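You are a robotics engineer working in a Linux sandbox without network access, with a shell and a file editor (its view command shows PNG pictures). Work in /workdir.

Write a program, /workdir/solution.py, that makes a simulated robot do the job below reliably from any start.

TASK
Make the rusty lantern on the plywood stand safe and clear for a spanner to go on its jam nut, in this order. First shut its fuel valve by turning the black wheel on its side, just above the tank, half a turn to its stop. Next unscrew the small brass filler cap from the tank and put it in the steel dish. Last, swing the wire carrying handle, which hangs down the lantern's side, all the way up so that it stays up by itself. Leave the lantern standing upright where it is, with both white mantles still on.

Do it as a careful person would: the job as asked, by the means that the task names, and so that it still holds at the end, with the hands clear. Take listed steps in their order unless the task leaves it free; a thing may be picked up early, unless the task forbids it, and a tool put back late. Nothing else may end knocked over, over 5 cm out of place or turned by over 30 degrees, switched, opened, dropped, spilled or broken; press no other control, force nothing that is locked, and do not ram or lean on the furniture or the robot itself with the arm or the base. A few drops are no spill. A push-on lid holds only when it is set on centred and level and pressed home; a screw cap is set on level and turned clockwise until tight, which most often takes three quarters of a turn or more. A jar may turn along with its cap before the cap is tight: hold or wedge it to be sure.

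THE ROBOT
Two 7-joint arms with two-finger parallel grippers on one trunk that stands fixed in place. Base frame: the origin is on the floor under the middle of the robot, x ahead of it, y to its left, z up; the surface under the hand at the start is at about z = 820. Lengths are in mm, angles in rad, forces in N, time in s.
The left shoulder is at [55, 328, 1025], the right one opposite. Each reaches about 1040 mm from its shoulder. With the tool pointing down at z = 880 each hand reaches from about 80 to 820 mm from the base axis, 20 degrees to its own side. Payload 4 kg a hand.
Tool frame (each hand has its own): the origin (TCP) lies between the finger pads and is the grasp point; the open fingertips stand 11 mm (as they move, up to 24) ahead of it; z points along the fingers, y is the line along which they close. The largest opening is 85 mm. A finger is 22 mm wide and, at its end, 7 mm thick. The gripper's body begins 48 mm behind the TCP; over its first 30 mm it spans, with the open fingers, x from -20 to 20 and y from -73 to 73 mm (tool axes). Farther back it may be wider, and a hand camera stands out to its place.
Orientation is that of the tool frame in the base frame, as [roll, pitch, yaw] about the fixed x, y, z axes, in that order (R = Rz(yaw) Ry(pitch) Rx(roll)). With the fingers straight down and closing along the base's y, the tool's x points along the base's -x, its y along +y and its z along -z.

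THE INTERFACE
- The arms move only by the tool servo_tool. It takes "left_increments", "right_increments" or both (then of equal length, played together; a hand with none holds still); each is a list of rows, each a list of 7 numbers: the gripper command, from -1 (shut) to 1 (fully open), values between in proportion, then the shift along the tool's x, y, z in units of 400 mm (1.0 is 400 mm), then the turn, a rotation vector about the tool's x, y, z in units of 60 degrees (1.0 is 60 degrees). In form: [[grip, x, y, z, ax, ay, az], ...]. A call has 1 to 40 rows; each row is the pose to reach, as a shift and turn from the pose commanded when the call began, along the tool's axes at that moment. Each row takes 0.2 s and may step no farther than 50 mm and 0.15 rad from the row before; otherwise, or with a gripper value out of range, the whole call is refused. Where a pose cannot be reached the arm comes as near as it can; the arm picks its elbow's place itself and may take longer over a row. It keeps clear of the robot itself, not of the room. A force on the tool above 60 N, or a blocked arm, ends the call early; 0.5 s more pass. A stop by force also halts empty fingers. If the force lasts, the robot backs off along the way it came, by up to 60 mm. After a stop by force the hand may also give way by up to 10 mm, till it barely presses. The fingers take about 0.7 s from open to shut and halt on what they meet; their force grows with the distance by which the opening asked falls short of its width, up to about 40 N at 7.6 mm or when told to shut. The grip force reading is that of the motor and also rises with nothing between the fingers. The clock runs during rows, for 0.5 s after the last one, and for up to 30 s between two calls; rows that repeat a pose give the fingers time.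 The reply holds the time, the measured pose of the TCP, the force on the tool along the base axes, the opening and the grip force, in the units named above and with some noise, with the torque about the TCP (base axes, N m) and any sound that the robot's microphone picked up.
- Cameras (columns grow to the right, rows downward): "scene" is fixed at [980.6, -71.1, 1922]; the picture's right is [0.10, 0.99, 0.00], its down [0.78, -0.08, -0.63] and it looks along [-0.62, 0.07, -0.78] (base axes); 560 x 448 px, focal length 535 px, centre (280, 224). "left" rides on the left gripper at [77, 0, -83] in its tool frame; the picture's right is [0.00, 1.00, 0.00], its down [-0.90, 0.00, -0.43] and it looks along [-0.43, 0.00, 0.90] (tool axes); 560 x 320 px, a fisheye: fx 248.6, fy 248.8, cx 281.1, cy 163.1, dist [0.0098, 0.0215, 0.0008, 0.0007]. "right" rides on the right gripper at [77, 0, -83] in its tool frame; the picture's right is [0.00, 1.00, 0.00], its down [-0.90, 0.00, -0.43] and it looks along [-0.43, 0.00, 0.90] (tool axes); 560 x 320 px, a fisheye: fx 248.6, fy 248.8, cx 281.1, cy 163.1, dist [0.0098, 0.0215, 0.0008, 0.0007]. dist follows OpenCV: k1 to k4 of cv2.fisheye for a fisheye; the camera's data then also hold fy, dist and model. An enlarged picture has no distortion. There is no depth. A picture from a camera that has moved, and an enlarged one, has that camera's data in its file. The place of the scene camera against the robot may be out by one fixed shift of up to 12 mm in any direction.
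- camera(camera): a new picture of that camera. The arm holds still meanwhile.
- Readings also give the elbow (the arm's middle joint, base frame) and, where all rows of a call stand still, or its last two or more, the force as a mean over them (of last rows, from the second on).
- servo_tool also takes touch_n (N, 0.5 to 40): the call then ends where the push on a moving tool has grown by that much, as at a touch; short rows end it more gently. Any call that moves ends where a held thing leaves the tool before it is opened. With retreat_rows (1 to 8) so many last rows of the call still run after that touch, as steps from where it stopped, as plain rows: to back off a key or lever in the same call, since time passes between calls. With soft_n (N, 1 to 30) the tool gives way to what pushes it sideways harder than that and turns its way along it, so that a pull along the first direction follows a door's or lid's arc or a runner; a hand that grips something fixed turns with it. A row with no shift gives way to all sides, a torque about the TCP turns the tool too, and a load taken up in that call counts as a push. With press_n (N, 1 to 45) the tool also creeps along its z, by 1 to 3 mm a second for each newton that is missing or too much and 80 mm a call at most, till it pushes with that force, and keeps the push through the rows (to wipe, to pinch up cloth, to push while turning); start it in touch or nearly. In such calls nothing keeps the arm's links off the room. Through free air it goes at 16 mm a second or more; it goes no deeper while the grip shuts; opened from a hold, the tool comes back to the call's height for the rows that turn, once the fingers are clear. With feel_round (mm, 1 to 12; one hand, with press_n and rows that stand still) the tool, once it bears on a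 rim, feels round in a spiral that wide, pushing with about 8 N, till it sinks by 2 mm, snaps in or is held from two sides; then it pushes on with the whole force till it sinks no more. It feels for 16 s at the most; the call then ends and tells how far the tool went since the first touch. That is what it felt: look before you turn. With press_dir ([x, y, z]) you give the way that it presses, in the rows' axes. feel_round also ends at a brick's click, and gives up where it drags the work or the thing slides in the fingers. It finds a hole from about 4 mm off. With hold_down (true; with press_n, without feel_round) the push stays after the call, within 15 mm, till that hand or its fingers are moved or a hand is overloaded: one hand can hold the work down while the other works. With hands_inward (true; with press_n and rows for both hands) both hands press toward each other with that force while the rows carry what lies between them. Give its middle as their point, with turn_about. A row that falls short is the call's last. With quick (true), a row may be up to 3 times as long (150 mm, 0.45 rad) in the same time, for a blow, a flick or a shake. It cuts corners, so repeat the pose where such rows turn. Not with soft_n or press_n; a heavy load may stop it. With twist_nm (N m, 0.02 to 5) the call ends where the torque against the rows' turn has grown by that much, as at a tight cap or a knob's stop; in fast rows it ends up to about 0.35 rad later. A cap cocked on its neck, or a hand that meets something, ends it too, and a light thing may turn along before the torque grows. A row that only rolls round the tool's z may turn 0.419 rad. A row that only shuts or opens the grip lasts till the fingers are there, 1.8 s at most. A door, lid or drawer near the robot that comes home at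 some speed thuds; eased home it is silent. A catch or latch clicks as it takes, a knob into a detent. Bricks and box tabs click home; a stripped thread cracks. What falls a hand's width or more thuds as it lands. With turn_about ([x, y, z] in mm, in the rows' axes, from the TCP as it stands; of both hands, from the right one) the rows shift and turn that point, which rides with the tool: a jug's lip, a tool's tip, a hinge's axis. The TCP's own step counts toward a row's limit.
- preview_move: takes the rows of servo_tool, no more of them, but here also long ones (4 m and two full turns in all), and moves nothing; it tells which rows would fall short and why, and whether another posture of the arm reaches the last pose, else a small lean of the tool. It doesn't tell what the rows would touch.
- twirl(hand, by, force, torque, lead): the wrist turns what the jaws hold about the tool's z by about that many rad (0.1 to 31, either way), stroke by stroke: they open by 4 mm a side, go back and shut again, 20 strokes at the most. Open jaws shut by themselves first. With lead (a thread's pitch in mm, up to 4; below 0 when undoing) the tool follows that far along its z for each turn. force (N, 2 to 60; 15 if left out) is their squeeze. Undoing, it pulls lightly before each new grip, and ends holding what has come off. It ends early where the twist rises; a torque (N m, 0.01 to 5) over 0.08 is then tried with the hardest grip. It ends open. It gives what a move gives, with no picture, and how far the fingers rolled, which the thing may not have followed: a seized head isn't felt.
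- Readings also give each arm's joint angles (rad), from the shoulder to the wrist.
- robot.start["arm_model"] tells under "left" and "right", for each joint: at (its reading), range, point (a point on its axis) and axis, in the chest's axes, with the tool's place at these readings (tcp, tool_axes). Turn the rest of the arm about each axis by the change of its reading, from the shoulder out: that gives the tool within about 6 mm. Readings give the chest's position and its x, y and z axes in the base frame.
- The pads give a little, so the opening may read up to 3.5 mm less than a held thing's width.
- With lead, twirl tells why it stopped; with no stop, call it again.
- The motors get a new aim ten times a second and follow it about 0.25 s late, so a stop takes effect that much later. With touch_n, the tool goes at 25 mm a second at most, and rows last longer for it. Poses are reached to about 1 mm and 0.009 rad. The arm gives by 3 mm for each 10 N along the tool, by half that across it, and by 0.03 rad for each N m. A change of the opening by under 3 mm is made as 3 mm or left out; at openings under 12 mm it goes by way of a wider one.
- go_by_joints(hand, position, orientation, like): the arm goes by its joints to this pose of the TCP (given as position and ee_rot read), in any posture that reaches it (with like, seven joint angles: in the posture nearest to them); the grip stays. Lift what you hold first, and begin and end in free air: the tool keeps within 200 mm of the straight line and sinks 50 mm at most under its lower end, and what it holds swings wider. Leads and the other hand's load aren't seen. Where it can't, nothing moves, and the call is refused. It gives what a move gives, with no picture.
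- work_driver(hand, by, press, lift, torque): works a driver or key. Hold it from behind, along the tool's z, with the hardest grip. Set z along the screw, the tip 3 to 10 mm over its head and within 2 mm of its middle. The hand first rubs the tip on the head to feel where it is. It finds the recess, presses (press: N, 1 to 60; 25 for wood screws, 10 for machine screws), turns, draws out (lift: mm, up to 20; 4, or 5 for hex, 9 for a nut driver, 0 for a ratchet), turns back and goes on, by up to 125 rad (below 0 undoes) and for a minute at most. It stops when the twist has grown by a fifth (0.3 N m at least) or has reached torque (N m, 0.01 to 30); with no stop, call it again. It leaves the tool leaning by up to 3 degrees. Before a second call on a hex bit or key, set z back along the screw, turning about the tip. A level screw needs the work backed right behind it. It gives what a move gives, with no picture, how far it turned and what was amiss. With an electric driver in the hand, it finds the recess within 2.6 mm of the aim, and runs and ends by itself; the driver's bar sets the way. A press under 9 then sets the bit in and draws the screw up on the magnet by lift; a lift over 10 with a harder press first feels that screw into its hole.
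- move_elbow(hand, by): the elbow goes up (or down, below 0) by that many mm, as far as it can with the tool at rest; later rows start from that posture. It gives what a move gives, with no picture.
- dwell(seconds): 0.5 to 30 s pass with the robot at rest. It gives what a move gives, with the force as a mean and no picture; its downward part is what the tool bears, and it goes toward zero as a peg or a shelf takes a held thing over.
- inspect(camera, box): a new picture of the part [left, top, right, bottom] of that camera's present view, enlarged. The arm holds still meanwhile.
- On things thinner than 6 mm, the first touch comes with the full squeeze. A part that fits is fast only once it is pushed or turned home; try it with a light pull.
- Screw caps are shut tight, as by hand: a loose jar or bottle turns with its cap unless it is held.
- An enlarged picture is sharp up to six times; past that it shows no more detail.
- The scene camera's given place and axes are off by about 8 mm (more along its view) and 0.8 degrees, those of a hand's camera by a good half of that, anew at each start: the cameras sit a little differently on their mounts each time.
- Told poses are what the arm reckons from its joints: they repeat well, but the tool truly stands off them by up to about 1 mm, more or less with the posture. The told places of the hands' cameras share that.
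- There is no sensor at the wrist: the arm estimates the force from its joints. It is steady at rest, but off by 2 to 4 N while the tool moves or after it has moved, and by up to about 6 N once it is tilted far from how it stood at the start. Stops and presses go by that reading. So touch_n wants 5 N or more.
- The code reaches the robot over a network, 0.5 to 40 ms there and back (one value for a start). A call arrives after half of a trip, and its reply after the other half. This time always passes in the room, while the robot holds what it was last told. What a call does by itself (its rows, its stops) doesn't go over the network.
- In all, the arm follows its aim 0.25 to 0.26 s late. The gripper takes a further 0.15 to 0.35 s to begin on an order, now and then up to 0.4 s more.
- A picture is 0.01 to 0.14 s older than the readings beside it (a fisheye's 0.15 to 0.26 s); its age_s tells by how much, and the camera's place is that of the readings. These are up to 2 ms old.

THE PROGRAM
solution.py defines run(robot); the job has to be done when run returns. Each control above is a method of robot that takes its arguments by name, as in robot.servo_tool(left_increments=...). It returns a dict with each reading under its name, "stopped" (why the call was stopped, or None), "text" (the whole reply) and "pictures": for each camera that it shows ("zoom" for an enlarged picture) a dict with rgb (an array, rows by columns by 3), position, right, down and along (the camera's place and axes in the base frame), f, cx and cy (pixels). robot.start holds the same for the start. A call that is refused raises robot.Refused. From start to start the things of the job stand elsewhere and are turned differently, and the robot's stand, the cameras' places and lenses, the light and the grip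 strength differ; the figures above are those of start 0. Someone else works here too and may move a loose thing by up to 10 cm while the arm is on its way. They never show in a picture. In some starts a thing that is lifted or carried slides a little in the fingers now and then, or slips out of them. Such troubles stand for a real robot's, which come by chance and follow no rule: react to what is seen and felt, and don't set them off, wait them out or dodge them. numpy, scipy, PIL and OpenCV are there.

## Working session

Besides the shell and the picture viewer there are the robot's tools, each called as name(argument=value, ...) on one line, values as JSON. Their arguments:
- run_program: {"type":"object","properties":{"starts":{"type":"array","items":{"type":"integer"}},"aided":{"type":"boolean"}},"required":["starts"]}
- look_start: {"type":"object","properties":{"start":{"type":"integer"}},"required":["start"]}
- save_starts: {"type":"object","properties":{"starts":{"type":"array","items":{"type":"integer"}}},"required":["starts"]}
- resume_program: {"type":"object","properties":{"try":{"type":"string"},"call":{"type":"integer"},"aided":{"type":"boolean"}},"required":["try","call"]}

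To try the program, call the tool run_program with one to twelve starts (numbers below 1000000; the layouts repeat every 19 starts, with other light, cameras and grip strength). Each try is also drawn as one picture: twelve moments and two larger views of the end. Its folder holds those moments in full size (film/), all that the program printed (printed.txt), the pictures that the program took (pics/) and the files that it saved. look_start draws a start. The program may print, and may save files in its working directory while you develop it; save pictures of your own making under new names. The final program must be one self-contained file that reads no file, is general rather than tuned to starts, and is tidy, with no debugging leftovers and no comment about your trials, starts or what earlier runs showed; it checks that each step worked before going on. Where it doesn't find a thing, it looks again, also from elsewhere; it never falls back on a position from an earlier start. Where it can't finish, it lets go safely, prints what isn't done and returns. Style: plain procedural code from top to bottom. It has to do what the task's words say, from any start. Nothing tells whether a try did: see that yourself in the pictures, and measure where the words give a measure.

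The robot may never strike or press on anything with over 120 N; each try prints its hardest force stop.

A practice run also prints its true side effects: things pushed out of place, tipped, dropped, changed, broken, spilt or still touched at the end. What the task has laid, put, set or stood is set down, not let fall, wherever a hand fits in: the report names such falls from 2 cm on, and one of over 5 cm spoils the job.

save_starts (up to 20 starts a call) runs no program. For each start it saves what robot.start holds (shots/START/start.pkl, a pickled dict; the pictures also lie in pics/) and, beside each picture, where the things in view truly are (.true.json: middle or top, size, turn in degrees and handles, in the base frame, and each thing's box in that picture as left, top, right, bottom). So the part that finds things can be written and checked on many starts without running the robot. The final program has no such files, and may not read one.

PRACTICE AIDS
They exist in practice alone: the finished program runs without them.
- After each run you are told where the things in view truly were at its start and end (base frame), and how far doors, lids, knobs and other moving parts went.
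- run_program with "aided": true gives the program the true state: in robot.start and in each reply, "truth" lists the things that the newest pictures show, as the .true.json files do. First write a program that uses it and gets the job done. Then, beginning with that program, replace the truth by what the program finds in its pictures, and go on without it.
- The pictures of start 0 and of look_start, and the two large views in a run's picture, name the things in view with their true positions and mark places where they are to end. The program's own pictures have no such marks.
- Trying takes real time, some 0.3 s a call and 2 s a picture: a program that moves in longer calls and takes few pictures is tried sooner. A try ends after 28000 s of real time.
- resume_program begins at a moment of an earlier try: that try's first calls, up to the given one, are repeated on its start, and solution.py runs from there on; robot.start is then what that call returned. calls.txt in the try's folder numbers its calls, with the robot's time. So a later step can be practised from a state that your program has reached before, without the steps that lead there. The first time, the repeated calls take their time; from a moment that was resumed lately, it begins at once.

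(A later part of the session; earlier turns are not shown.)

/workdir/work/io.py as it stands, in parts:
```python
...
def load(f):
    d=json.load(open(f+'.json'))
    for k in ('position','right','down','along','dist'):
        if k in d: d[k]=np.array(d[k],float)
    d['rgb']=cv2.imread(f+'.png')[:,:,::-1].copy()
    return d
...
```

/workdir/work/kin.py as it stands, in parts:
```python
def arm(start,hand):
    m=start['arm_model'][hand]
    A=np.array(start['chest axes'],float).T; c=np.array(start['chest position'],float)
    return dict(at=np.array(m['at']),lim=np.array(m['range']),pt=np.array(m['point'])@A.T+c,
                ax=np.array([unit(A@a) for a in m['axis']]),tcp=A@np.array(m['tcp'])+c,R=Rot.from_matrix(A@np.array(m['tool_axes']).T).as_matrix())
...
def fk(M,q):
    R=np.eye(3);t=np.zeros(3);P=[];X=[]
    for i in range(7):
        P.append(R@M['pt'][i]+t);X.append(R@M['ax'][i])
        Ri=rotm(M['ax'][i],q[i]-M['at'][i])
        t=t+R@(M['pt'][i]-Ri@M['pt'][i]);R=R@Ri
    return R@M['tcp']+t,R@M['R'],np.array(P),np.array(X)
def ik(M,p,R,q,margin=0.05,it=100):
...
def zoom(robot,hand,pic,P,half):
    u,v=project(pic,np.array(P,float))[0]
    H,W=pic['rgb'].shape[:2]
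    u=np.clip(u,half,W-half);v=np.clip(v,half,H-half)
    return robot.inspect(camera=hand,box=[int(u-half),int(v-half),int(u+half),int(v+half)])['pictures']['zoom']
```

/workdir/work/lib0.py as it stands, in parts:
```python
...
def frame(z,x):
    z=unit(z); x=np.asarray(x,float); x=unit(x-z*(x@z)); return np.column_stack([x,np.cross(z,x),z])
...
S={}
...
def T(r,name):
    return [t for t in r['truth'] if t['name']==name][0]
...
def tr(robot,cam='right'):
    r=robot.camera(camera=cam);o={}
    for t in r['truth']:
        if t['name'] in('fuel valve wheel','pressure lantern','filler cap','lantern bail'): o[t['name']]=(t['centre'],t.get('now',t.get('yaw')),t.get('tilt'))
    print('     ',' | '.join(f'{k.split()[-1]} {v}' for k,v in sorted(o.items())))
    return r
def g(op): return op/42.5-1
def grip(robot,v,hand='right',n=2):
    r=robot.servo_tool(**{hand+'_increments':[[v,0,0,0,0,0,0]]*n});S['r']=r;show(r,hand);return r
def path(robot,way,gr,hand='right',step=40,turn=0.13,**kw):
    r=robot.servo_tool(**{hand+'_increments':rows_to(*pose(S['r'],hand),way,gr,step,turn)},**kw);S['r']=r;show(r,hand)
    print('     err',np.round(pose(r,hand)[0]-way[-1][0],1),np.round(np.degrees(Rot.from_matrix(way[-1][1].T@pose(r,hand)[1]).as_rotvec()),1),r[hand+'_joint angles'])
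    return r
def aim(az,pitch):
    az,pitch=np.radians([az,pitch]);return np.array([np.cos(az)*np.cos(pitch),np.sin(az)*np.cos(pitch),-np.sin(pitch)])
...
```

```bash
cd /workdir && cat runs/007_start0/printed.txt
```

```text
left -> [ 250  560 1150] err [-0.2 -0.9  0.1] 0.0 None F [2.4, 0.2, -2.3] T [0.19, 0.42, -0.02] op 85.3 q [-1.792, -0.03, -0.864, 1.543, -0.023, 1.618, -2.213] elb [55.9, 312.1, 1445.0]
goj right [610. -49. 989.] [-0.37  1.13 -0.66  1.48  1.99 -1.14 -0.74]
    13.3 None [610.4, -49.0, 989.1] [-0.361, 1.168, -0.606, 1.37, 2.051, -1.26, -0.801] [418.0, -472.0, 1192.9]
right -> [608.   1. 989.] err [0.5 0.8 0.1] 0.004 None F [4.4, -0.4, 1.4] T [-0.21, 0.08, 0.78] op 38.5 q [-0.382, 1.26, -0.864, 1.384, 2.203, -1.021, 0.794] elb [427.8, -486.0, 1157.8]
right -> [605.  51. 989.] err [-0.4 -0.5  0. ] 0.004 None F [2.1, -0.9, 2.6] T [-0.36, -0.1, 0.48] op 38.5 q [-0.305, 1.276, -0.894, 1.381, 2.168, -0.935, 0.812] elb [439.9, -458.1, 1152.2]
  t 20.4 stop None F [2.0, -0.5, 2.5] T [-0.38, -0.09, 0.51] op 26.0 gf 39.8
      cap ([513.0, 147.0, 968.0], -90.0, 0) | wheel ([604.0, 74.0, 989.0], 180.0, None) | bail ([620.0, 108.0, 1003.0], -0.0, None) | lantern ([590.0, 150.0, 1052.0], -90.0, 0)
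  t 22.1 stop None F [2.5, -0.6, 1.0] T [-0.23, -0.04, 0.58] op 26.0 gf 39.6
     err [ 0.1 -0.4 -0.5] [0.1 0.2 0.2] [-0.276, 1.246, -0.822, 1.37, 2.107, -0.991, 0.482]
  t 24.6 stop None F [1.8, 0.9, -0.2] T [-0.29, 0.04, 0.4] op 26.0 gf 39.6
     err [-0.4  0.5  0.7] [ 0.4 -0.3 -0.2] [-0.255, 1.216, -0.768, 1.377, 2.054, -1.018, 0.073]
      cap ([513.0, 148.0, 969.0], -90.0, 0) | wheel ([604.0, 75.0, 991.0], 135.0, None) | bail ([620.0, 110.0, 1004.0], -0.0, None) | lantern ([590.0, 152.0, 1053.0], -90.0, 0)
  t 26.4 stop None F [3.8, 1.4, 1.2] T [-0.22, -0.06, 0.64] op 26.0 gf 40.2
     err [ 0.1 -0.5  0.1] [0.3 0.2 0.2] [-0.225, 1.197, -0.698, 1.37, 1.995, -1.077, -0.344]
  t 28.1 stop None F [1.1, 0.2, 2.8] T [-0.5, -0.03, 0.36] op 26.0 gf 39.5
     err [ 0.6  0.2 -0.2] [-0.1  0.3 -0.1] [-0.208, 1.182, -0.654, 1.381, 1.946, -1.098, -0.749]
      cap ([515.0, 148.0, 969.0], -90.0, 0) | wheel ([606.0, 75.0, 990.0], 84.8, None) | bail ([622.0, 109.0, 1004.0], -0.0, None) | lantern ([592.0, 151.0, 1052.0], -90.0, 0)
  t 29.9 stop None F [1.0, -0.4, 1.2] T [-0.34, -0.05, 0.3] op 26.0 gf 40.0
     err [0.3 0.2 0.1] [-0.2 -0.   0.1] [-0.19, 1.162, -0.614, 1.386, 1.915, -1.119, -1.182]
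  t 31.6 stop None F [2.5, 1.4, 3.5] T [-0.62, -0.05, 0.3] op 26.0 gf 39.1
     err [ 0.2 -0.3  0.1] [-0.2 -0.1 -0.1] [-0.164, 1.145, -0.559, 1.382, 1.878, -1.157, -1.606]
      cap ([515.0, 147.0, 969.0], -90.0, 0) | wheel ([606.0, 74.0, 990.0], 34.7, None) | bail ([621.0, 109.0, 1003.0], -0.0, None) | lantern ([591.0, 151.0, 1052.0], -90.0, 0)
  t 33.2 stop None F [4.2, 0.1, 1.1] T [-0.38, -0.01, 0.52] op 26.0 gf 39.6
     err [-0.8  0.3 -0.5] [-0.1  0.2  0. ] [-0.148, 1.134, -0.524, 1.391, 1.845, -1.182, -1.939]
  t 34.4 stop None F [2.2, 0.7, -0.4] T [-0.39, -0.05, 0.52] op 26.0 gf 39.6
     err [-0.2  0.1 -0.1] [ 0.  -0.3  0.3] [-0.136, 1.133, -0.501, 1.377, 1.84, -1.203, -2.128]
      cap ([514.0, 147.0, 969.0], -89.0, 0) | wheel ([606.0, 74.0, 990.0], 4.3, None) | bail ([621.0, 109.0, 1003.0], -0.0, None) | lantern ([590.0, 151.0, 1052.0], -89.0, 0)
  t 35.3 stop None F [2.4, 1.2, 0.1] T [-0.58, -0.06, 0.69] op 26.0 gf 39.8
     err [0.3 0.5 0.2] [-0.2 -0.2 -0.2] [-0.141, 1.134, -0.517, 1.377, 1.85, -1.189, -2.21]
      cap ([514.0, 147.0, 969.0], -89.0, 0) | wheel ([606.0, 75.0, 990.0], -0.0, None) | bail ([622.0, 110.0, 1003.0], -0.0, None) | lantern ([591.0, 151.0, 1052.0], -89.0, 0)
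  t 37.0 stop None F [1.7, -0.7, 4.6] T [-0.35, -0.64, 0.58] op 26.0 gf 39.8
     err [-0.7 -0.3  1. ] [ 0.8  0.  -1. ] [-0.143, 1.141, -0.515, 1.382, 1.836, -1.201, -2.267]
      cap ([515.0, 149.0, 973.0], -91.0, 2) | wheel ([606.0, 74.0, 991.0], -0.0, None) | bail ([622.0, 108.0, 1004.0], -0.0, None) | lantern ([594.0, 150.0, 1055.0], -91.0, 2)
  t 38.0 stop None F [0.7, -1.6, 5.5] T [-0.41, -0.45, 0.57] op 26.0 gf 39.6
     err [-0.1 -0.8 -0.4] [0.2 0.  0.1] [-0.138, 1.134, -0.499, 1.382, 1.833, -1.204, -2.379]
      cap ([513.0, 145.0, 969.0], -89.0, 0) | wheel ([605.0, 73.0, 989.0], -0.0, None) | bail ([620.0, 108.0, 1003.0], -0.0, None) | lantern ([590.0, 149.0, 1052.0], -89.0, 0)
  t 39.0 stop None F [-0.1, -1.7, 4.9] T [-0.4, -0.36, 0.36] op 26.0 gf 39.8
     err [ 0.8 -0.6 -0.4] [-0.1  0.2  0.2] [-0.133, 1.127, -0.489, 1.382, 1.826, -1.204, -2.468]
      cap ([513.0, 145.0, 968.0], -89.0, 0) | wheel ([605.0, 73.0, 989.0], -0.0, None) | bail ([620.0, 108.0, 1003.0], -0.0, None) | lantern ([590.0, 149.0, 1052.0], -89.0, 0)
  t 40.4 stop None F [0.8, 1.4, 1.1] T [-0.22, -0.03, 0.32] op 38.5 gf 0.1
right -> [609. -18. 988.] err [ 0.4 -1.4  0.7] 0.004 None F [2.1, 0.6, -0.2] T [0.05, 0.01, 0.5] op 38.5 q [-0.232, 1.11, -0.442, 1.393, 1.888, -1.311, -2.499] elb [424.2, -423.1, 1213.9]
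      cap ([513.0, 145.0, 968.0], -89.0, 0) | wheel ([605.0, 73.0, 989.0], -0.0, None) | bail ([620.0, 108.0, 1003.0], -0.0, None) | lantern ([590.0, 150.0, 1052.0], -89.0, 0)
right -> [612. -68. 988.] err [ 0.1  0.6 -0.6] 0.0 None F [1.4, -0.5, 1.1] T [-0.17, -0.08, 0.29] op 38.5 q [-0.408, 1.182, -0.644, 1.363, 2.107, -1.253, -0.824] elb [414.0, -489.9, 1188.1]
      cap ([513.0, 145.0, 968.0], -89.0, 0) | wheel ([605.0, 73.0, 989.0], -0.0, None) | bail ([620.0, 108.0, 1003.0], -0.0, None) | lantern ([590.0, 150.0, 1052.0], -89.0, 0)
```

```bash
cd /workdir && cat work/lib0.py work/kin.py > solution.py; cat >> solution.py <<'E'
def run(robot):
    S['r']=robot.start
    print('arm_model' in robot.start)
    cap=np.array([513,145,964.5])
    def P(az,back=0,pitch=45):
        z=aim(az,pitch);return cap-z*(14+back),frame(z,[0,0,-1])
    M=arm(robot.start,'right')
    p,R=P(30,110)
    path(robot,[(np.array([480,-80,1080.]),frame(aim(70,30),[-1,0,0])),(p,R)],g(40))
    path(robot,[P(-20,60)],g(40))
    tr(robot)
    path(robot,[P(-20)],g(40),step=10,touch_n=8)
    for k in range(6):
        grip(robot,-1)
        r=tr(robot)
        if k==0: zoom(robot,'right',r['pictures']['right'],cap,45)
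        path(robot,[P(a) for a in range(-15,11,5)],-1)
        path(robot,[P(a) for a in range(15,41,5)],-1)
        r=tr(robot)
        if k==0: zoom(robot,'right',r['pictures']['right'],cap,90)
        grip(robot,g(34))
        path(robot,[P(a) for a in range(35,-21,-5)],g(34))
    robot.camera(camera='scene')
E
```

```text
(no output)
```

resume_program(try="007_start0", call=32, aided=true)

```text
start 0: the program ran to its end; ended at 104 s after 49 calls; force stops 0; side effects: none; picture: runs/008_start0/film.png
truly, at the start (base frame, mm): fuel valve wheel middle [604.0, 74.0, 989.0], turned to 180.0 degrees (shut 0.0, open 180.0); pressure lantern middle [590.0, 150.0, 1052.0], turned -90.0 degrees; parts dish top [300.0, -294.0, 834.0], turned 110.0 degrees; lantern bail middle [620.0, 108.0, 1003.0], turned to -0.0 degrees (shut 0.0, open 160.0); lantern mantle middle [601.0, 174.0, 1089.0], turned -90.0 degrees; filler cap middle [513.0, 147.0, 968.0], turned -90.0 degrees; looped generator tube middle [580.0, 146.0, 1069.0], turned -90.0 degrees; steel parts dish middle [300.0, -294.0, 841.0], turned 110.0 degrees; lantern mantle middle [601.0, 131.0, 1088.0], turned -90.0 degrees; generator jam nut middle [592.0, 144.0, 1023.0], turned to 0.0 degrees (shut 0.0, open 1440.0); pump plunger middle [480.0, -250.0, 830.0], slid to 0.0 (shut 0.0, open 90.0); lighter trigger middle [524.0, -259.0, 829.0], slid to -0.0 (shut 0.0, open 9.0); brass hand pump middle [480.0, -180.0, 830.0], turned 90.0 degrees; long gas lighter middle [536.0, -283.0, 829.0], turned -90.0 degrees; hard foam pad middle [630.0, 372.0, 840.0], turned -90.0 degrees; wire brush middle [400.0, -570.0, 840.0], turned -82.0 degrees
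truly, at the end (base frame, mm): fuel valve wheel middle [623.0, 77.0, 989.0], turned to 0.0 degrees (shut 0.0, open 180.0); pressure lantern middle [616.0, 154.0, 1052.0], turned -95.0 degrees; parts dish top [300.0, -294.0, 834.0], turned 110.0 degrees; lantern bail middle [642.0, 109.0, 1003.0], turned to -0.0 degrees (shut 0.0, open 160.0); filler cap middle [540.0, 158.0, 968.0], turned -95.0 degrees; generator jam nut middle [618.0, 147.0, 1023.0], turned to 0.0 degrees (shut 0.0, open 1440.0); looped generator tube middle [606.0, 151.0, 1069.0], turned -95.0 degrees; plywood work stand middle [600.0, 131.0, 852.0], turned -84.0 degrees; lantern mantle middle [625.0, 134.0, 1088.0], turned -95.0 degrees; lantern mantle middle [629.0, 177.0, 1089.0], turned -95.0 degrees; five-sixteenths spanner middle [670.0, 54.0, 887.0], turned 18.0 degrees; hood nut middle [681.0, 278.0, 890.0], turned -90.0 degrees; hard foam pad middle [630.0, 372.0, 840.0], turned -90.0 degrees; stove knob middle [700.0, 329.0, 878.0], turned -69.0 degrees; cable tie tail middle [795.0, 165.0, 989.0], turned to -0.0 degrees (shut 0.0, open -80.0); glue gun trigger middle [792.0, 142.0, 877.0], turned to -0.0 degrees (shut 0.0, open 16.0)
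truly, parts that move: fuel valve wheel turns from 0 (shut) to 180 (open) degrees: 180 at the start, -0 to 180 on the way, 0 at the end; lantern bail turns from 0 (shut) to 160 (open) degrees: -0 at the start, -0 to -0 on the way, -0 at the end; generator jam nut turns from 0 (shut) to 1440 (open) degrees: 0 at the start, 0 to 0 on the way, 0 at the end; pump plunger slides from 0 (shut) to 90 (open) mm: 0 at the start, 0 to 0 on the way, 0 at the end; lighter trigger slides from 0 (shut) to 9 (open) mm: -0 at the start, -0 to -0 on the way, -0 at the end; cable tie tail turns from 0 (shut) to -80 (open) degrees: -0 at the start, -0 to -0 on the way, -0 at the end; glue gun trigger turns from 0 (shut) to 16 (open) degrees: -0 at the start, -0 to -0 on the way, -0 at the end; stove case handle turns from 0 (shut) to 90 (open) degrees: -0 at the start, -0 to -0 on the way, -0 at the end
 0.3 0.1] [1.101, 0.483, 0.33, 1.813, 2.836, -0.099, 0.119]
      cap ([540.0, 158.0, 968.0], -95.0, 0) | wheel ([623.0, 77.0, 989.0], 0.0, None) | bail ([642.0, 109.0, 1003.0], -0.0, None) | lantern ([616.0, 154.0, 1052.0], -95.0, 0)
  t 85.3 stop None F [1.9, 2.0, 0.1] T [-0.35, 0.24, -0.06] op 34.1 gf 0.1
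  t 88.2 stop None F [-0.1, 1.2, 1.4] T [-0.38, 0.0, -0.12] op 34.1 gf 0.1
     err [-0.8 -5.3 -0.3] [-21.1  -0.1 -20.6] [1.677, 0.771, 1.012, 1.62, 2.983, -0.45, -0.737]
  t 89.5 stop None F [-0.1, 1.1, 1.3] T [-0.37, 0.0, -0.1] op 0.0 gf 32.4
      cap ([540.0, 158.0, 968.0], -95.0, 0) | wheel ([623.0, 77.0, 989.0], 0.0, None) | bail ([642.0, 109.0, 1003.0], -0.0, None) | lantern ([616.0, 154.0, 1052.0], -95.0, 0)
  t 90.3 stop None F [-0.1, 1.1, 1.5] T [-0.37, 0.02, -0.11] op 0.0 gf 31.9
     err [-0.3 -0.2 -0.3] [ 0.1 -0.2  0.6] [1.677, 0.771, 1.012, 1.62, 2.981, -0.45, -0.737]
  t 92.1 stop None F [1.3, 0.4, 0.7] T [-0.33, 0.23, 0.06] op 0.0 gf 32.5
     err [0.5 0.9 0.1] [ 0.4 -0.2 -0.1] [1.127, 0.487, 0.361, 1.819, 2.73, -0.087, 0.218]
      cap ([540.0, 158.0, 968.0], -95.0, 0) | wheel ([623.0, 77.0, 989.0], 0.0, None) | bail ([642.0, 109.0, 1003.0], -0.0, None) | lantern ([616.0, 154.0, 1052.0], -95.0, 0)
  t 93.6 stop None F [1.7, 0.6, 1.2] T [-0.37, 0.3, 0.04] op 34.1 gf 0.0
  t 96.6 stop None F [-0.3, 2.5, 1.0] T [-0.43, 0.05, -0.27] op 34.1 gf 0.0
     err [-0.8 -4.9  0.1] [-20.9   0.4 -21.3] [1.67, 0.768, 1.007, 1.606, 2.979, -0.471, -0.721]
  t 98.1 stop None F [-0.2, 2.4, 1.1] T [-0.44, 0.1, -0.25] op 0.0 gf 32.3
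      cap ([540.0, 158.0, 968.0], -95.0, 0) | wheel ([623.0, 77.0, 989.0], 0.0, None) | bail ([642.0, 109.0, 1003.0], -0.0, None) | lantern ([616.0, 154.0, 1052.0], -95.0, 0)
  t 98.9 stop None F [-0.1, 2.4, 1.1] T [-0.42, 0.1, -0.24] op 0.0 gf 32.4
     err [-0.4  0.2  0.1] [ 0.3  0.4 -0. ] [1.67, 0.768, 1.007, 1.606, 2.978, -0.471, -0.719]
  t 100.6 stop None F [-0.4, 1.2, 0.4] T [-0.33, 0.03, -0.01] op 0.0 gf 32.2
     err [-0.3 -0.3  0. ] [ 0.3 -0.5  0. ] [1.117, 0.483, 0.347, 1.829, 2.735, -0.073, 0.215]
      cap ([540.0, 158.0, 968.0], -95.0, 0) | wheel ([623.0, 77.0, 989.0], 0.0, None) | bail ([642.0, 109.0, 1003.0], -0.0, None) | lantern ([616.0, 154.0, 1052.0], -95.0, 0)
  t 102.2 stop None F [-0.6, 2.0, 0.4] T [-0.4, -0.09, -0.17] op 34.1 gf 0.0
  t 103.9 stop None F [0.9, 1.8, 1.7] T [-0.32, 0.29, -0.15] op 34.1 gf 0.1
     err [-0.6 -6.  -0.3] [-27.3  -0.5 -27.3] [1.686, 0.749, 1.072, 1.714, 2.578, -0.344, -0.197]
```

```bash
cd /workdir && d=$(ls -d runs/* | tail -1); echo $d; cat $d/printed.txt | cut -c1-200 | head -50
```

```text
runs/008_start0
True
  t 51.1 stop None F [1.5, 1.2, 0.7] T [-0.37, 0.27, -0.04] op 41.1 gf 0.0
     err [-1.  -0.7  0.1] [-0.1 -0.1 -0.1] [1.84, 0.354, 1.052, 1.895, 3.081, -0.318, -0.36]
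  t 52.2 stop None F [0.4, 1.0, 0.7] T [-0.28, 0.11, -0.15] op 41.1 gf 0.0
     err [-19.9 -44.9  24.8] [-25.5  -0.2 -25.3] [1.944, 0.618, 1.258, 1.752, 2.887, -0.497, -0.499]
      cap ([513.0, 145.0, 968.0], -89.0, 0) | wheel ([605.0, 73.0, 989.0], -0.0, None) | bail ([620.0, 108.0, 1003.0], -0.0, None) | lantern ([590.0, 150.0, 1052.0], -89.0, 0)
  t 53.0 stop None F [0.4, 1.2, 0.7] T [-0.3, 0.13, -0.16] op 41.1 gf 0.1
     err [-59.8 -30.6  67.3] [-25.5  -0.2 -25.3] [1.943, 0.616, 1.258, 1.754, 2.887, -0.496, -0.499]
  t 54.5 stop None F [0.4, 1.2, 1.0] T [-0.31, 0.14, -0.15] op 0.0 gf 22.0
      cap ([513.0, 145.0, 968.0], -89.0, 0) | wheel ([605.0, 73.0, 989.0], -0.0, None) | bail ([620.0, 108.0, 1003.0], -0.0, None) | lantern ([590.0, 150.0, 1052.0], -89.0, 0)
  t 55.4 stop None F [0.3, 1.1, 0.8] T [-0.29, 0.11, -0.16] op 0.0 gf 21.4
     err [-59.4 -25.5  67.3] [-4.3 -0.2 -4.2] [1.943, 0.616, 1.258, 1.754, 2.887, -0.496, -0.499]
  t 57.5 stop None F [-0.2, 1.4, 0.3] T [-0.39, -0.04, 0.04] op 0.0 gf 21.9
     err [-0.9  0.8  0.9] [ 0.2  0.2 -0.2] [1.143, 0.487, 0.386, 1.815, 2.621, -0.106, 0.325]
      cap ([540.0, 158.0, 968.0], -95.0, 0) | wheel ([623.0, 77.0, 989.0], 0.0, None) | bail ([642.0, 109.0, 1003.0], -0.0, None) | lantern ([616.0, 154.0, 1052.0], -95.0, 0)
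  t 59.1 stop None F [-0.2, 2.0, 0.2] T [-0.45, -0.02, -0.1] op 34.1 gf 0.1
  t 60.8 stop None F [1.1, 0.9, 1.3] T [-0.38, 0.37, -0.06] op 34.1 gf 0.0
     err [ 0.1 -6.7 -0.8] [-27.2   0.3 -26.6] [1.688, 0.756, 1.087, 1.707, 2.534, -0.363, -0.171]
  t 62.4 stop None F [1.1, 1.1, 1.3] T [-0.41, 0.37, -0.07] op 0.0 gf 32.8
      cap ([540.0, 158.0, 968.0], -95.0, 0) | wheel ([623.0, 77.0, 989.0], 0.0, None) | bail ([642.0, 109.0, 1003.0], -0.0, None) | lantern ([616.0, 154.0, 1052.0], -95.0, 0)
  t 64.6 stop None F [1.2, 1.9, 1.8] T [-0.37, 0.26, -0.21] op 0.0 gf 32.2
     err [ 0.7  0.1 -0.3] [ 1.3 -0.1  1.5] [1.672, 0.778, 1.005, 1.599, 3.016, -0.478, -0.791]
  t 66.3 stop None F [1.2, 0.1, -1.1] T [-0.1, 0.13, 0.11] op 0.0 gf 32.2
     err [-0.4  0.3  0.3] [-0.1 -0.2 -0.1] [1.101, 0.482, 0.33, 1.822, 2.749, -0.084, 0.211]
      cap ([540.0, 158.0, 968.0], -95.0, 0) | wheel ([623.0, 77.0, 989.0], 0.0, None) | bail ([642.0, 109.0, 1003.0], -0.0, None) | lantern ([616.0, 154.0, 1052.0], -95.0, 0)
  t 67.9 stop None F [2.0, 0.0, -0.4] T [-0.09, 0.25, 0.28] op 34.1 gf 0.0
  t 70.8 stop None F [0.9, 1.3, 1.4] T [-0.32, 0.26, -0.06] op 34.1 gf 0.0
     err [-0.6 -4.3  0.1] [-21.4   0.3 -21.3] [1.672, 0.768, 1.012, 1.614, 2.958, -0.456, -0.698]
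  t 72.1 stop None F [0.6, 1.5, 1.4] T [-0.37, 0.18, -0.11] op 0.0 gf 32.3
      cap ([540.0, 158.0, 968.0], -95.0, 0) | wheel ([623.0, 77.0, 989.0], 0.0, None) | bail ([642.0, 109.0, 1003.0], -0.0, None) | lantern ([616.0, 154.0, 1052.0], -95.0, 0)
  t 72.9 stop None F [0.5, 1.6, 1.3] T [-0.37, 0.18, -0.12] op 0.0 gf 32.3
     err [-0.3 -0.2 -0.1] [-0.2  0.3 -0. ] [1.672, 0.766, 1.012, 1.618, 2.958, -0.454, -0.696]
  t 74.8 stop None F [1.3, 1.4, 1.3] T [-0.43, 0.23, 0.01] op 0.0 gf 32.2
     err [ 0.6 -0.   0.1] [ 0.4  0.2 -0.1] [1.14, 0.489, 0.384, 1.813, 2.655, -0.105, 0.291]
      cap ([540.0, 158.0, 968.0], -95.0, 0) | wheel ([623.0, 77.0, 989.0], 0.0, None) | bail ([642.0, 109.0, 1003.0], -0.0, None) | lantern ([616.0, 154.0, 1052.0], -95.0, 0)
  t 76.4 stop None F [1.3, 1.1, 1.3] T [-0.4, 0.2, 0.04] op 34.1 gf 0.1
  t 78.1 stop None F [0.7, 0.9, 4.1] T [-0.44, 0.49, 0.04] op 34.1 gf 0.0
     err [-0.1 -6.5  0.3] [-27.4   0.1 -26.9] [1.682, 0.745, 1.073, 1.71, 2.559, -0.353, -0.182]
  t 79.6 stop None F [0.6, 0.9, 3.7] T [-0.43, 0.45, 0.04] op 0.0 gf 32.1
      cap ([540.0, 158.0, 968.0], -95.0, 0) | wheel ([623.0, 77.0, 989.0], 0.0, None) | bail ([642.0, 109.0, 1003.0], -0.0, None) | lantern ([616.0, 154.0, 1052.0], -95.0, 0)
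  t 82.0 stop None F [0.5, 0.3, -0.6] T [-0.2, -0.04, -0.03] op 0.0 gf 32.4
     err [0.4 0.3 0.2] [ 1.4 -0.3  1.6] [1.672, 0.777, 0.998, 1.597, 3.044, -0.48, -0.819]
  t 83.9 stop None F [2.0, 2.1, 0.5] T [-0.39, 0.27, -0.05] op 0.0 gf 32.0
     err [-0.3  0.3  0.4] [0.1 0.3 0.1] [1.101, 0.483, 0.33, 1.813, 2.836, -0.099, 0.119]
      cap ([540.0, 158.0, 968.0], -95.0, 0) | wheel ([623.0, 77.0, 989.0], 0.0, None) | bail ([642.0, 109.0, 1003.0], -0.0, None) | lantern ([616.0, 154.0, 1052.0], -95.0, 0)
  t 85.3 stop None F [1.9, 2.0, 0.1] T [-0.35, 0.24, -0.06] op 34.1 gf 0.1
  t 88.2 stop None F [-0.1, 1.2, 1.4] T [-0.38, 0.0, -0.12] op 34.1 gf 0.1
     err [-0.8 -5.3 -0.3] [-21.1  -0.1 -20.6] [1.677, 0.771, 1.012, 1.62, 2.983, -0.45, -0.737]
  t 89.5 stop None F [-0.1, 1.1, 1.3] T [-0.37, 0.0, -0.1] op 0.0 gf 32.4
      cap ([540.0, 158.0, 968.0], -95.0, 0) | wheel ([623.0, 77.0, 989.0], 0.0, None) | bail ([642.0, 109.0, 1003.0], -0.0, None) | lantern ([616.0, 154.0, 1052.0], -95.0, 0)
```

```bash
cd /workdir && cat >> work/kin.py <<'E'
def track(M,q,way):
    Q=[]
    for p,R in way:
        q,ok=ik(M,p,R,q,0.0,12)
        if not ok: return None
        Q.append(q)
    return np.array(Q)
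def quality(M,Q):
    lim=np.minimum(Q-M['lim'][:,0],M['lim'][:,1]-Q).min(0)
    P=np.array([fk(M,q)[2] for q in Q])
    return lim,np.abs(Q[:,5]).min(),np.abs(Q[:,1]).min(),P[:,3,2].min(),np.abs(np.diff(Q,axis=0)).sum(0).max()
def cands(M,way,n=80):
    rng=np.random.default_rng(0);out=[]
    for k in range(n):
        q0=rng.uniform(M['lim'][:,0],M['lim'][:,1]);q0[1]=abs(q0[1])*.7
        q,ok=ik(M,*way[0],q0,0.1,40)
        if not ok or q[1]<0: continue
        Q=track(M,q,way)
        if Q is None: continue
        lim,a,b,ez,tv=quality(M,Q)
        out.append((min(lim.min(),a,b,(ez-1000)/200),Q,ez,tv))
    out.sort(key=lambda o:-o[0]);return out
E
cat > work/t5.py <<'E'
exec(open('work/lib0.py').read());exec(open('work/kin.py').read())
import pickle
np.set_printoptions(precision=2,suppress=True,linewidth=200)
st=pickle.load(open('shots/0/start.pkl','rb'));M=arm(st,'right')
for C in ([600,150,0],[700,200,0]):
    C=np.array(C,float);print(C)
    cap=C+[-87,-3,964.5]
    for pitch in(45,55):
      way=[(cap-aim(a,pitch)*14,frame(aim(a,pitch),[0,0,-1])) for a in range(-20,41,10)]
      print('cap',pitch)
      for s,Q,ez,tv in cands(M,way)[:4]: print(round(s,2),Q[0],Q[-1],round(ez),round(tv,1))
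    for az in (27,45):
      h=aim(27,0);o=aim(27-90,0);way=[]
      for b in range(21,182,10):
        b=np.radians(b);d=o*np.sin(b)-np.array([0,0,np.cos(b)])
        way.append((C+[0,0,1122]+d*155-h*85,frame(aim(az,0),-d)))
      print('bail',az)
      for s,Q,ez,tv in cands(M,way)[:4]: print(round(s,2),Q[0],Q[-1],round(ez),round(tv,1))
E
time python3 work/t5.py
```

```text
[600. 150.   0.]
cap 45
0.48 [ 0.87  0.94 -0.69  1.09  1.31  1.56  1.18] [ 0.27  0.68 -0.94  1.78  1.61  0.63  1.68] 1278 0.9
0.44 [ 0.96  0.88 -0.46  1.1   1.15  1.45  1.22] [ 0.43  0.57 -0.65  1.79  1.5   0.44  1.69] 1294 1.0
0.43 [ 0.84  0.96 -0.79  1.09 -1.76 -1.61 -1.98] [ 0.21  0.74 -1.06  1.78 -1.48 -0.72 -1.46] 1269 0.9
0.42 [ 0.83  0.97 -0.81  1.09  1.4   1.62  1.16] [ 0.2   0.76 -1.09  1.78  1.67  0.75  1.69] 1266 0.9
cap 55
0.62 [ 0.92  0.85 -0.39  1.02  0.92  1.39  1.39] [ 0.39  0.63 -0.75  1.59  0.99  0.64  2.23] 1305 0.8
0.6 [ 1.58  1.28  1.76  1.06  2.18 -1.44 -0.77] [ 1.6   0.89  1.41  1.64  1.82 -0.94  0.8 ] 1141 1.6
0.58 [ 1.58  1.13  1.46  1.06  2.48 -1.29 -0.9 ] [ 1.41  0.63  0.89  1.63  2.28 -0.58  0.54] 1198 1.4
0.55 [ 0.83  0.9  -0.64  1.02  1.1   1.49  1.33] [ 0.28  0.72 -0.99  1.58  1.19  0.78  2.12] 1291 0.8
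bail 27
0.18 [ 1.36  1.01  0.7   2.26 -0.41 -1.33 -0.16] [ 1.9   1.14  2.09  1.93  0.92 -0.75  1.17] 1195 1.4
0.18 [ 1.43  1.06  0.8   2.26 -0.39 -1.29 -0.25] [ 1.82  1.26  2.21  1.92  0.95 -0.89  1.01] 1148 1.4
0.18 [ 1.57  1.21  1.04  2.27 -0.34 -1.19 -0.52] [ 1.62  1.49  2.49  1.92  0.92 -1.21  0.71] 1055 1.4
0.06 [ 0.31  1.11 -0.78  2.22  2.94  1.77 -2.12] [ 0.85  0.21 -0.2   1.89  2.26  0.78  0.78] 1218 2.9
bail 45
0.23 [ 0.96  0.96  0.54  2.29  0.14 -1.66 -0.08] [ 1.67  1.11  2.11  1.99  0.72 -1.33  1.34] 1208 1.6
0.22 [ 1.14  1.07  0.81  2.29  0.09 -1.69 -0.33] [ 1.41  1.43  2.45  1.99  0.55 -1.63  0.89] 1080 1.6
0.16 [ 0.58  0.88  0.02  2.27  0.22 -1.59  0.34] [ 1.45  0.18  0.83  1.99  0.29 -0.58  2.78] 1292 2.4
0.14 [ 1.24  1.17  0.98  2.3   0.05 -1.7  -0.52] [ 1.25  1.55  2.64  1.98  0.42 -1.75  0.65] 1030 1.7
[700. 200.   0.]
cap 45
0.49 [ 1.31  1.36  1.79  0.53  2.18 -1.48 -1.04] [ 1.4   0.99  1.28  1.45  1.6  -0.8   0.89] 1108 1.9
0.49 [ 1.3   1.38  1.87  0.53  2.1  -1.5  -1.03] [ 1.43  1.08  1.44  1.45  1.5  -0.93  0.88] 1098 1.9
0.45 [ 0.94  1.17 -0.63  0.48  1.36  1.56  1.57] [ 0.32  0.88 -0.93  1.4   1.44  0.66  2.07] 1191 0.9
0.44 [ 1.3   1.39  1.93  0.53  2.04 -1.52 -1.02] [ 1.44  1.14  1.53  1.45  1.43 -1.02  0.87] 1089 1.9
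cap 55
0.24 [ 1.14  1.31  1.97  0.27  1.82 -1.67 -1.08] [ 1.33  1.25  1.75  1.21  1.46 -1.35  0.63] 1107 1.7
0.24 [ 1.14  1.27  1.6   0.27  2.2  -1.61 -1.1 ] [ 1.3   0.98  1.23  1.21  1.91 -0.98  0.59] 1144 1.7
0.23 [ 1.14  1.3   1.86  0.27  1.94 -1.65 -1.09] [ 1.34  1.17  1.6   1.21  1.59 -1.23  0.64] 1122 1.7
0.23 [ 1.14  1.29  1.73  0.27  2.07 -1.63 -1.1 ] [ 1.33  1.07  1.42  1.21  1.75 -1.1   0.63] 1138 1.7
bail 27
0.55 [ 1.24  1.06  0.72  1.92 -0.33 -1.09 -0.12] [ 1.64  1.16  1.93  1.62  0.87 -0.67  1.07] 1186 1.2
0.54 [ 1.33  1.14  0.89  1.92 -0.32 -1.03 -0.29] [ 1.56  1.33  2.14  1.62  0.87 -0.84  0.83] 1122 1.3
0.39 [ 1.39  1.22  1.01  1.92 -0.29 -0.99 -0.43] [ 1.48  1.43  2.29  1.61  0.84 -0.97  0.68] 1078 1.3
0.25 [ 0.65  0.94 -0.16  1.89 -0.28 -1.31  0.58] [ 1.57  0.6   1.12  1.62 -0.19 -0.31  2.81] 1273 2.2
bail 45
0.59 [ 0.98  1.03  0.66  1.92  0.16 -1.38 -0.24] [ 1.41  1.23  2.04  1.67  0.56 -1.24  1.16] 1159 1.4
0.46 [ 0.53  0.93 -0.01  1.9   0.26 -1.27  0.28] [ 1.3   0.5   0.94  1.66  0.59 -0.64  2.24] 1277 2.0
0.43 [ 0.48  0.93 -0.09  1.9   0.27 -1.25  0.34] [ 1.23  0.46  0.82  1.66  0.56 -0.6   2.33] 1276 2.0
0.38 [ 0.28  0.98 -0.39  1.89  0.29 -1.19  0.58] [ 0.99  0.4   0.45  1.65  0.43 -0.52  2.61] 1260 2.0
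real	0m11.795s
user	0m11.772s
sys	0m0.084s
```

```bash
cd /workdir && cat > work/t6.py <<'E'
exec(open('work/lib0.py').read());exec(open('work/kin.py').read())
import pickle
np.set_printoptions(precision=2,suppress=True,linewidth=200)
st=pickle.load(open('shots/0/start.pkl','rb'));M=arm(st,'right')
def dense(p,R,way):
    out=[]
    for p1,R1 in way:
        rv=Rot.from_matrix(R.T@R1).as_rotvec();n=30
        out+=[(p+(p1-p)*i/n,R@Rot.from_rotvec(rv*i/n).as_matrix()) for i in range(1,n+1)];p,R=p1,R1
    return out
def test(q,qs):
    for q1 in qs:
        Q=track(M,np.array(q),dense(*fk(M,q)[:2],[fk(M,q1)[:2]]));print(None if Q is None else Q[-1],np.array(q1));q=q1
test([-0.38,1.124,-0.637,1.471,1.99,-1.173,-0.742],[[-0.279,1.063,-0.435,1.475,1.854,-1.309,-2.269],[-0.368,1.115,-0.607,1.47,1.97,-1.197,-0.733],[-0.473,1.206,-0.843,1.477,2.154,-1.028,0.757],[-0.244,0.852,-0.817,2.478,0.407,-1.141,2.11],[-0.511,0.421,-1.511,2.196,-0.934,-0.454,1.178],[0.466,0.574,-1.026,1.733,-1.716,-1.143,1.375],[0.323,0.431,-1.175,1.389,-1.979,-1.297,1.85]])
q=np.array([-0.408,1.182,-0.644,1.363,2.107,-1.253,-0.824]);cap=np.array([513,145,964.5])
Q=track(M,q,dense(*fk(M,q)[:2],[(np.array([480,-80,1080.]),frame(aim(70,30),[-1,0,0])),(cap-aim(30,45)*124,frame(aim(30,45),[0,0,-1]))]));print(None if Q is None else Q[::6])
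E
time python3 work/t6.py
```

```text
[-0.29  1.07 -0.46  1.47  1.87 -1.29 -2.27] [-0.28  1.06 -0.43  1.48  1.85 -1.31 -2.27]
[-0.36  1.11 -0.6   1.47  1.96 -1.2  -0.73] [-0.37  1.11 -0.61  1.47  1.97 -1.2  -0.73]
[-0.47  1.2  -0.84  1.48  2.15 -1.03  0.76] [-0.47  1.21 -0.84  1.48  2.15 -1.03  0.76]
[-0.29  0.89 -0.89  2.48  0.37 -1.12  2.18] [-0.24  0.85 -0.82  2.48  0.41 -1.14  2.11]
[-0.51  0.41 -1.5   2.2  -0.92 -0.45  1.16] [-0.51  0.42 -1.51  2.2  -0.93 -0.45  1.18]
[ 0.45  0.59 -1.06  1.73 -1.7  -1.16  1.37] [ 0.47  0.57 -1.03  1.73 -1.72 -1.14  1.38]
[ 0.32  0.43 -1.17  1.39 -1.98 -1.3   1.85] [ 0.32  0.43 -1.18  1.39 -1.98 -1.3   1.85]
[[-0.41  1.16 -0.65  1.38  2.12 -1.24 -0.79]
 [-0.45  1.01 -0.67  1.48  2.19 -1.15 -0.55]
 [-0.5   0.85 -0.72  1.61  2.23 -1.03 -0.31]
 [-0.57  0.69 -0.8   1.76  2.24 -0.89 -0.05]
 [-0.68  0.53 -0.92  1.91  2.18 -0.75  0.24]
 [-0.81  0.38 -1.07  2.04  2.08 -0.62  0.54]
 [-0.65  0.28 -1.05  2.03  2.15 -0.47  0.49]
 [-0.35  0.19 -0.91  2.02  2.39 -0.33  0.28]
 [ 0.26  0.14 -0.47  1.98  2.98 -0.25 -0.28]
 [ 1.53  0.2   0.76  1.95  3.05 -0.28 -0.34]]
real	0m0.864s
user	0m0.981s
sys	0m0.061s
```

```bash
cd /workdir && mkdir -p src && cat > src/a_head.py <<'E'
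"""Shut the lantern's valve, put its filler cap in the dish and raise its handle.

The right hand does the work; the left one is parked out of its way. A wire-frame
model of the lantern is fitted to the pictures, which also shows how the hand's
camera really sits on its mount. Lengths are in mm, angles in degrees unless a
name says otherwise.
"""
import warnings

import cv2
import numpy as np
from scipy.interpolate import CubicSpline
from scipy.spatial.transform import Rotation

UP = np.array([0.0, 0.0, 1.0])
TABLE_Z = 820.0
SHUT = -1.0

state = {}


class Trouble(Exception):
    """A step cannot be finished."""


# ---------------------------------------------------------------- geometry

def unit(v):
    v = np.asarray(v, float)
    return v / np.linalg.norm(v, axis=-1, keepdims=True)


def heading(azimuth, dip=0.0):
    """The direction at this azimuth that points down by dip."""
    a, d = np.radians([azimuth, dip])
    return np.array([np.cos(a) * np.cos(d), np.sin(a) * np.cos(d), -np.sin(d)])


def azimuth_of(v):
    return float(np.degrees(np.arctan2(v[1], v[0])))


def wrapped(angle):
    return (angle + 180.0) % 360.0 - 180.0


def turn(axis, angle):
    return Rotation.from_rotvec(unit(axis) * np.radians(angle)).as_matrix()


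def tool_axes(fingers, camera_side):
    """The tool's axes with z along fingers and x as near to camera_side as it goes."""
    z = unit(fingers)
    x = unit(np.asarray(camera_side, float) - z * np.dot(camera_side, z))
    return np.column_stack([x, np.cross(z, x), z])


def angle_between(R0, R1):
    return float(np.degrees(Rotation.from_matrix(R0.T @ R1).magnitude()))


def in_steps(start, way, step, sweep):
    """Poses from start through those of way, at most step and sweep apart."""
    poses, (p, R) = [], start
    for p1, R1 in way:
        spin = Rotation.from_matrix(R.T @ R1).as_rotvec()
        n = int(np.ceil(max(np.linalg.norm(p1 - p) / step, angle_between(R, R1) / sweep, 0.5)))
        for share in np.arange(1, n + 1) / n:
            poses.append((p + (p1 - p) * share, R @ Rotation.from_rotvec(spin * share).as_matrix()))
        p, R = p1, R1
    return poses


E
cat > src/b_arm.py <<'E'
# ---------------------------------------------------------------- the right arm's postures

def read_arm(start):
    """The right arm's joints and tool in the base frame."""
    model = start["arm_model"]["right"]
    axes, origin = np.array(start["chest axes"], float), np.array(start["chest position"], float)
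    return {"at": np.array(model["at"]), "range": np.array(model["range"]),
            "point": np.array(model["point"]) @ axes + origin,
            "axis": unit(np.array(model["axis"]) @ axes),
            "tcp": np.array(model["tcp"]) @ axes + origin,
            "tool": Rotation.from_matrix((np.array(model["tool_axes"]) @ axes).T).as_matrix()}


def forward(Q):
    """Tool places, tool axes, joint places and joint axes of each posture in Q."""
    arm = state["arm"]
    R, shift = np.tile(np.eye(3), (len(Q), 1, 1)), np.zeros((len(Q), 3))
    places, axes = [], []
    for j, (point, axis) in enumerate(zip(arm["point"], arm["axis"])):
        places.append(R @ point + shift)
        axes.append(R @ axis)
        R = R @ Rotation.from_rotvec(np.outer(Q[:, j] - arm["at"][j], axis)).as_matrix()
        shift = places[-1] - R @ point
    return R @ arm["tcp"] + shift, R @ arm["tool"], np.stack(places, 1), np.stack(axes, 1)


def settle(Q, pose, rounds):
    """Bring each posture to the pose by least joint motion; also tell which got there."""
    low, high = state["arm"]["range"].T
    for _ in range(rounds):
        p, R, places, axes = forward(Q)
        miss = np.hstack([(pose[0] - p) / 300, Rotation.from_matrix(pose[1] @ R.swapaxes(1, 2)).as_rotvec()])
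        J = np.concatenate([np.cross(axes, p[:, None] - places) / 300, axes], 2)
        change = (J @ np.linalg.solve(J.swapaxes(1, 2) @ J + 1e-3 * np.eye(6), miss[..., None]))[..., 0]
        Q = np.clip(Q + change / np.maximum(1, np.abs(change).max(1, keepdims=True) / 0.4), low, high)
    return Q, np.linalg.norm(miss, axis=1) < 0.006


def clearance(Q, tool_too=False):
    """How far the arm's links stay from the table, the trunk and the lantern."""
    p, R, places, _ = forward(Q)
    elbow, wrist, flange = places[:, 3], places[:, 5], places[:, 6]
    points = [elbow + (wrist - elbow) * share for share in (0, 0.33, 0.67, 1)] + [flange]
    if tool_too:
        points += [p, p + R @ [77.0, 0.0, -83.0]]
    points = np.stack(points, 1)
    gap = np.minimum(points[..., 2] - TABLE_Z - 100, np.hypot(points[..., 0] - 30, points[..., 1]) - 130)
    foot = state["lantern"][:3]
    aside = np.linalg.norm(points[..., :2] - foot[:2], axis=2) - 135
    return np.minimum(gap, np.maximum(aside, points[..., 2] - foot[2] - 520)).min(1)


def ease(Q):
    """How far (rad) each posture is from joint stops, straight joints and obstacles."""
    low, high = state["arm"]["range"].T
    return np.min([np.minimum(Q - low, high - Q).min(1), np.abs(Q[:, 5]), np.abs(Q[:, 1]) + 0.15,
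                   clearance(Q) / 100 + 0.1], axis=0)


def follow(Q, way):
    """The postures in which those of Q end along way, and their least ease on it."""
    least = np.full(len(Q), np.inf)
    for pose in in_steps(way[0], way, 25, 6):
        Q, there = settle(Q, pose, 4)
        least = np.minimum(least, np.where(there, ease(Q), -np.inf))
    return Q, least


def joints_now():
    return np.array([state["reply"]["right_joint angles"]])


def best_posture(way):
    """The posture at the first pose of way from which the arm follows the rest best."""
    low, high = state["arm"]["range"].T
    seeds = np.random.default_rng(0).uniform(low, high, (400, 7))
    seeds[:, 1] = 0.7 * np.abs(seeds[:, 1])
    now = joints_now()
    Q, there = settle(np.vstack([now, seeds]), way[0], 40)
    Q = Q[there & (Q[:, 1] > 0)]
    if not len(Q):
        return None, -np.inf
    least = follow(Q, way)[1]
    swing = np.min([clearance(now + (Q - now) * share, True) for share in np.linspace(0.1, 0.9, 9)], axis=0)
    worth = np.minimum(least, 0.45) - 0.015 * np.abs(Q - now).sum(1) - np.maximum(0, 30 - swing) / 200
    best = int(np.argmax(worth))
    return Q[best], least[best]


# ---------------------------------------------------------------- moving

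def act(tool, **arguments):
    state["reply"] = getattr(state["robot"], tool)(**arguments)
    return state["reply"]


def measured(hand="right"):
    reply = state["reply"]
    return (np.array(reply[hand + "_position"], float),
            Rotation.from_euler("xyz", reply[hand + "_ee_rot"]).as_matrix())


def opening():
    return state["reply"]["right_opening"]


def jaws(width):
    """The gripper command for this opening."""
    return width / 42.5 - 1.0


def send(poses, hand="right", **options):
    """Play these poses as rows; tell why that ended early, or None."""
    for first in range(0, len(poses), 40):
        (p0, R0), part = state[hand], poses[first:first + 40]
        rows = [[float(state[hand + " grip"]), *(R0.T @ (p - p0) / 400).tolist(),
                 *(Rotation.from_matrix(R0.T @ R).as_rotvec() * 3 / np.pi).tolist()] for p, R in part]
        reply = act("servo_tool", **{hand + "_increments": rows}, **options)
        p, R = measured(hand)
        short = ("out of reach" in reply["text"] or np.linalg.norm(p - part[-1][0]) > 8
                 or angle_between(R, part[-1][1]) > 4)
        if reply["stopped"] or short:
            state[hand] = p, R
            return reply["stopped"] or "the arm fell short"
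        state[hand] = part[-1]
    return None


def attempt(way, step=40.0, sweep=7.5, hand="right", **options):
    """Move through these poses; tell why that ended early, or None."""
    return send(in_steps(state[hand], way, step, sweep), hand, **options)


def move(way, **options):
    why = attempt(way, **options)
    if why:
        raise Trouble("a move ended early: " + why)


def grip(command):
    state["right grip"] = command
    send([state["right"]] * 2)


def enter(way):
    """Go to the first pose of way, in free air, in a posture that suits the rest of it."""
    posture, least = best_posture(way)
    if least < 0:
        raise Trouble("the arm cannot follow the way it needs")
    p, R = way[0]
    reply = act("go_by_joints", hand="right", position=p.tolist(), like=posture.tolist(),
                orientation=Rotation.from_matrix(R).as_euler("xyz").tolist())
    state["right"] = measured()
    if reply["stopped"]:
        raise Trouble("a change of posture ended early: " + reply["stopped"])


E
cat > work/dev.py <<'E'
np.set_printoptions(precision=1,suppress=True,linewidth=200)
def show(tag=''):
    r=state['reply'];hand='right'
    print(tag,' t',r['time_s'],'stop',r['stopped'],'F',r[hand+'_ft_force'],'T',r[hand+'_ft_torque'],'op',r[hand+'_opening'],'gf',r[hand+'_grip_force'],'err',measured()[0]-state['right'][0],'q',[round(v,2) for v in r[hand+'_joint angles']])
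def tr(cam='right'):
    r=state['robot'].camera(camera=cam);o={}
    for t in r.get('truth',[]):
        if t['name'] in('fuel valve wheel','pressure lantern','filler cap','lantern bail'): o[t['name']]=(t['centre'],t.get('now',t.get('yaw')),t.get('tilt'))
    print('     ',' | '.join(f'{k.split()[-1]} {v}' for k,v in sorted(o.items())))
    return r
def begin(robot):
    warnings.simplefilter('ignore')
    state.update(robot=robot,reply=robot.start,arm=read_arm(robot.start))
    for h in('left','right'): state[h]=measured(h);state[h+' grip']=jaws(min(85,robot.start[h+'_opening']))
E
cat src/a_head.py src/b_arm.py work/dev.py > solution.py; cat >> solution.py <<'E'
def run(robot):
    begin(robot)
    state['lantern']=np.array([600,150,885,0.])
    cap=np.array([513,145,964.5])
    def P(az,back=0,pitch=45):
        z=heading(az,pitch);return cap-z*(14+back),tool_axes(z,-UP)
    stage=(np.array([420,-130,1130.]),P(35,0,60)[1])
    way=[stage,P(10,90),P(-20,50),P(-20)]+[P(a) for a in range(-15,41,5)]
    print(best_posture(way))
    move([(state['right'][0]+[0,-100,80],state['right'][1])]);show()
    enter(way);show()
    move(way[1:3]);show()
    tr()
    move([P(-20)],step=10,touch_n=8)
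    for k in range(8):
        grip(-1);show('shut')
        tr()
        if k==0: robot.inspect(camera='right',box=[220,160,340,280])
        move([P(a) for a in range(-15,11,5)]);show()
        move([P(a) for a in range(15,41,5)]);show()
        tr()
        if k==0: robot.inspect(camera='right',box=[130,20,430,320])
        grip(jaws(34))
        move([P(a) for a in range(35,-21,-5)])
    tr('scene')
E
```

```text
(no output)
```

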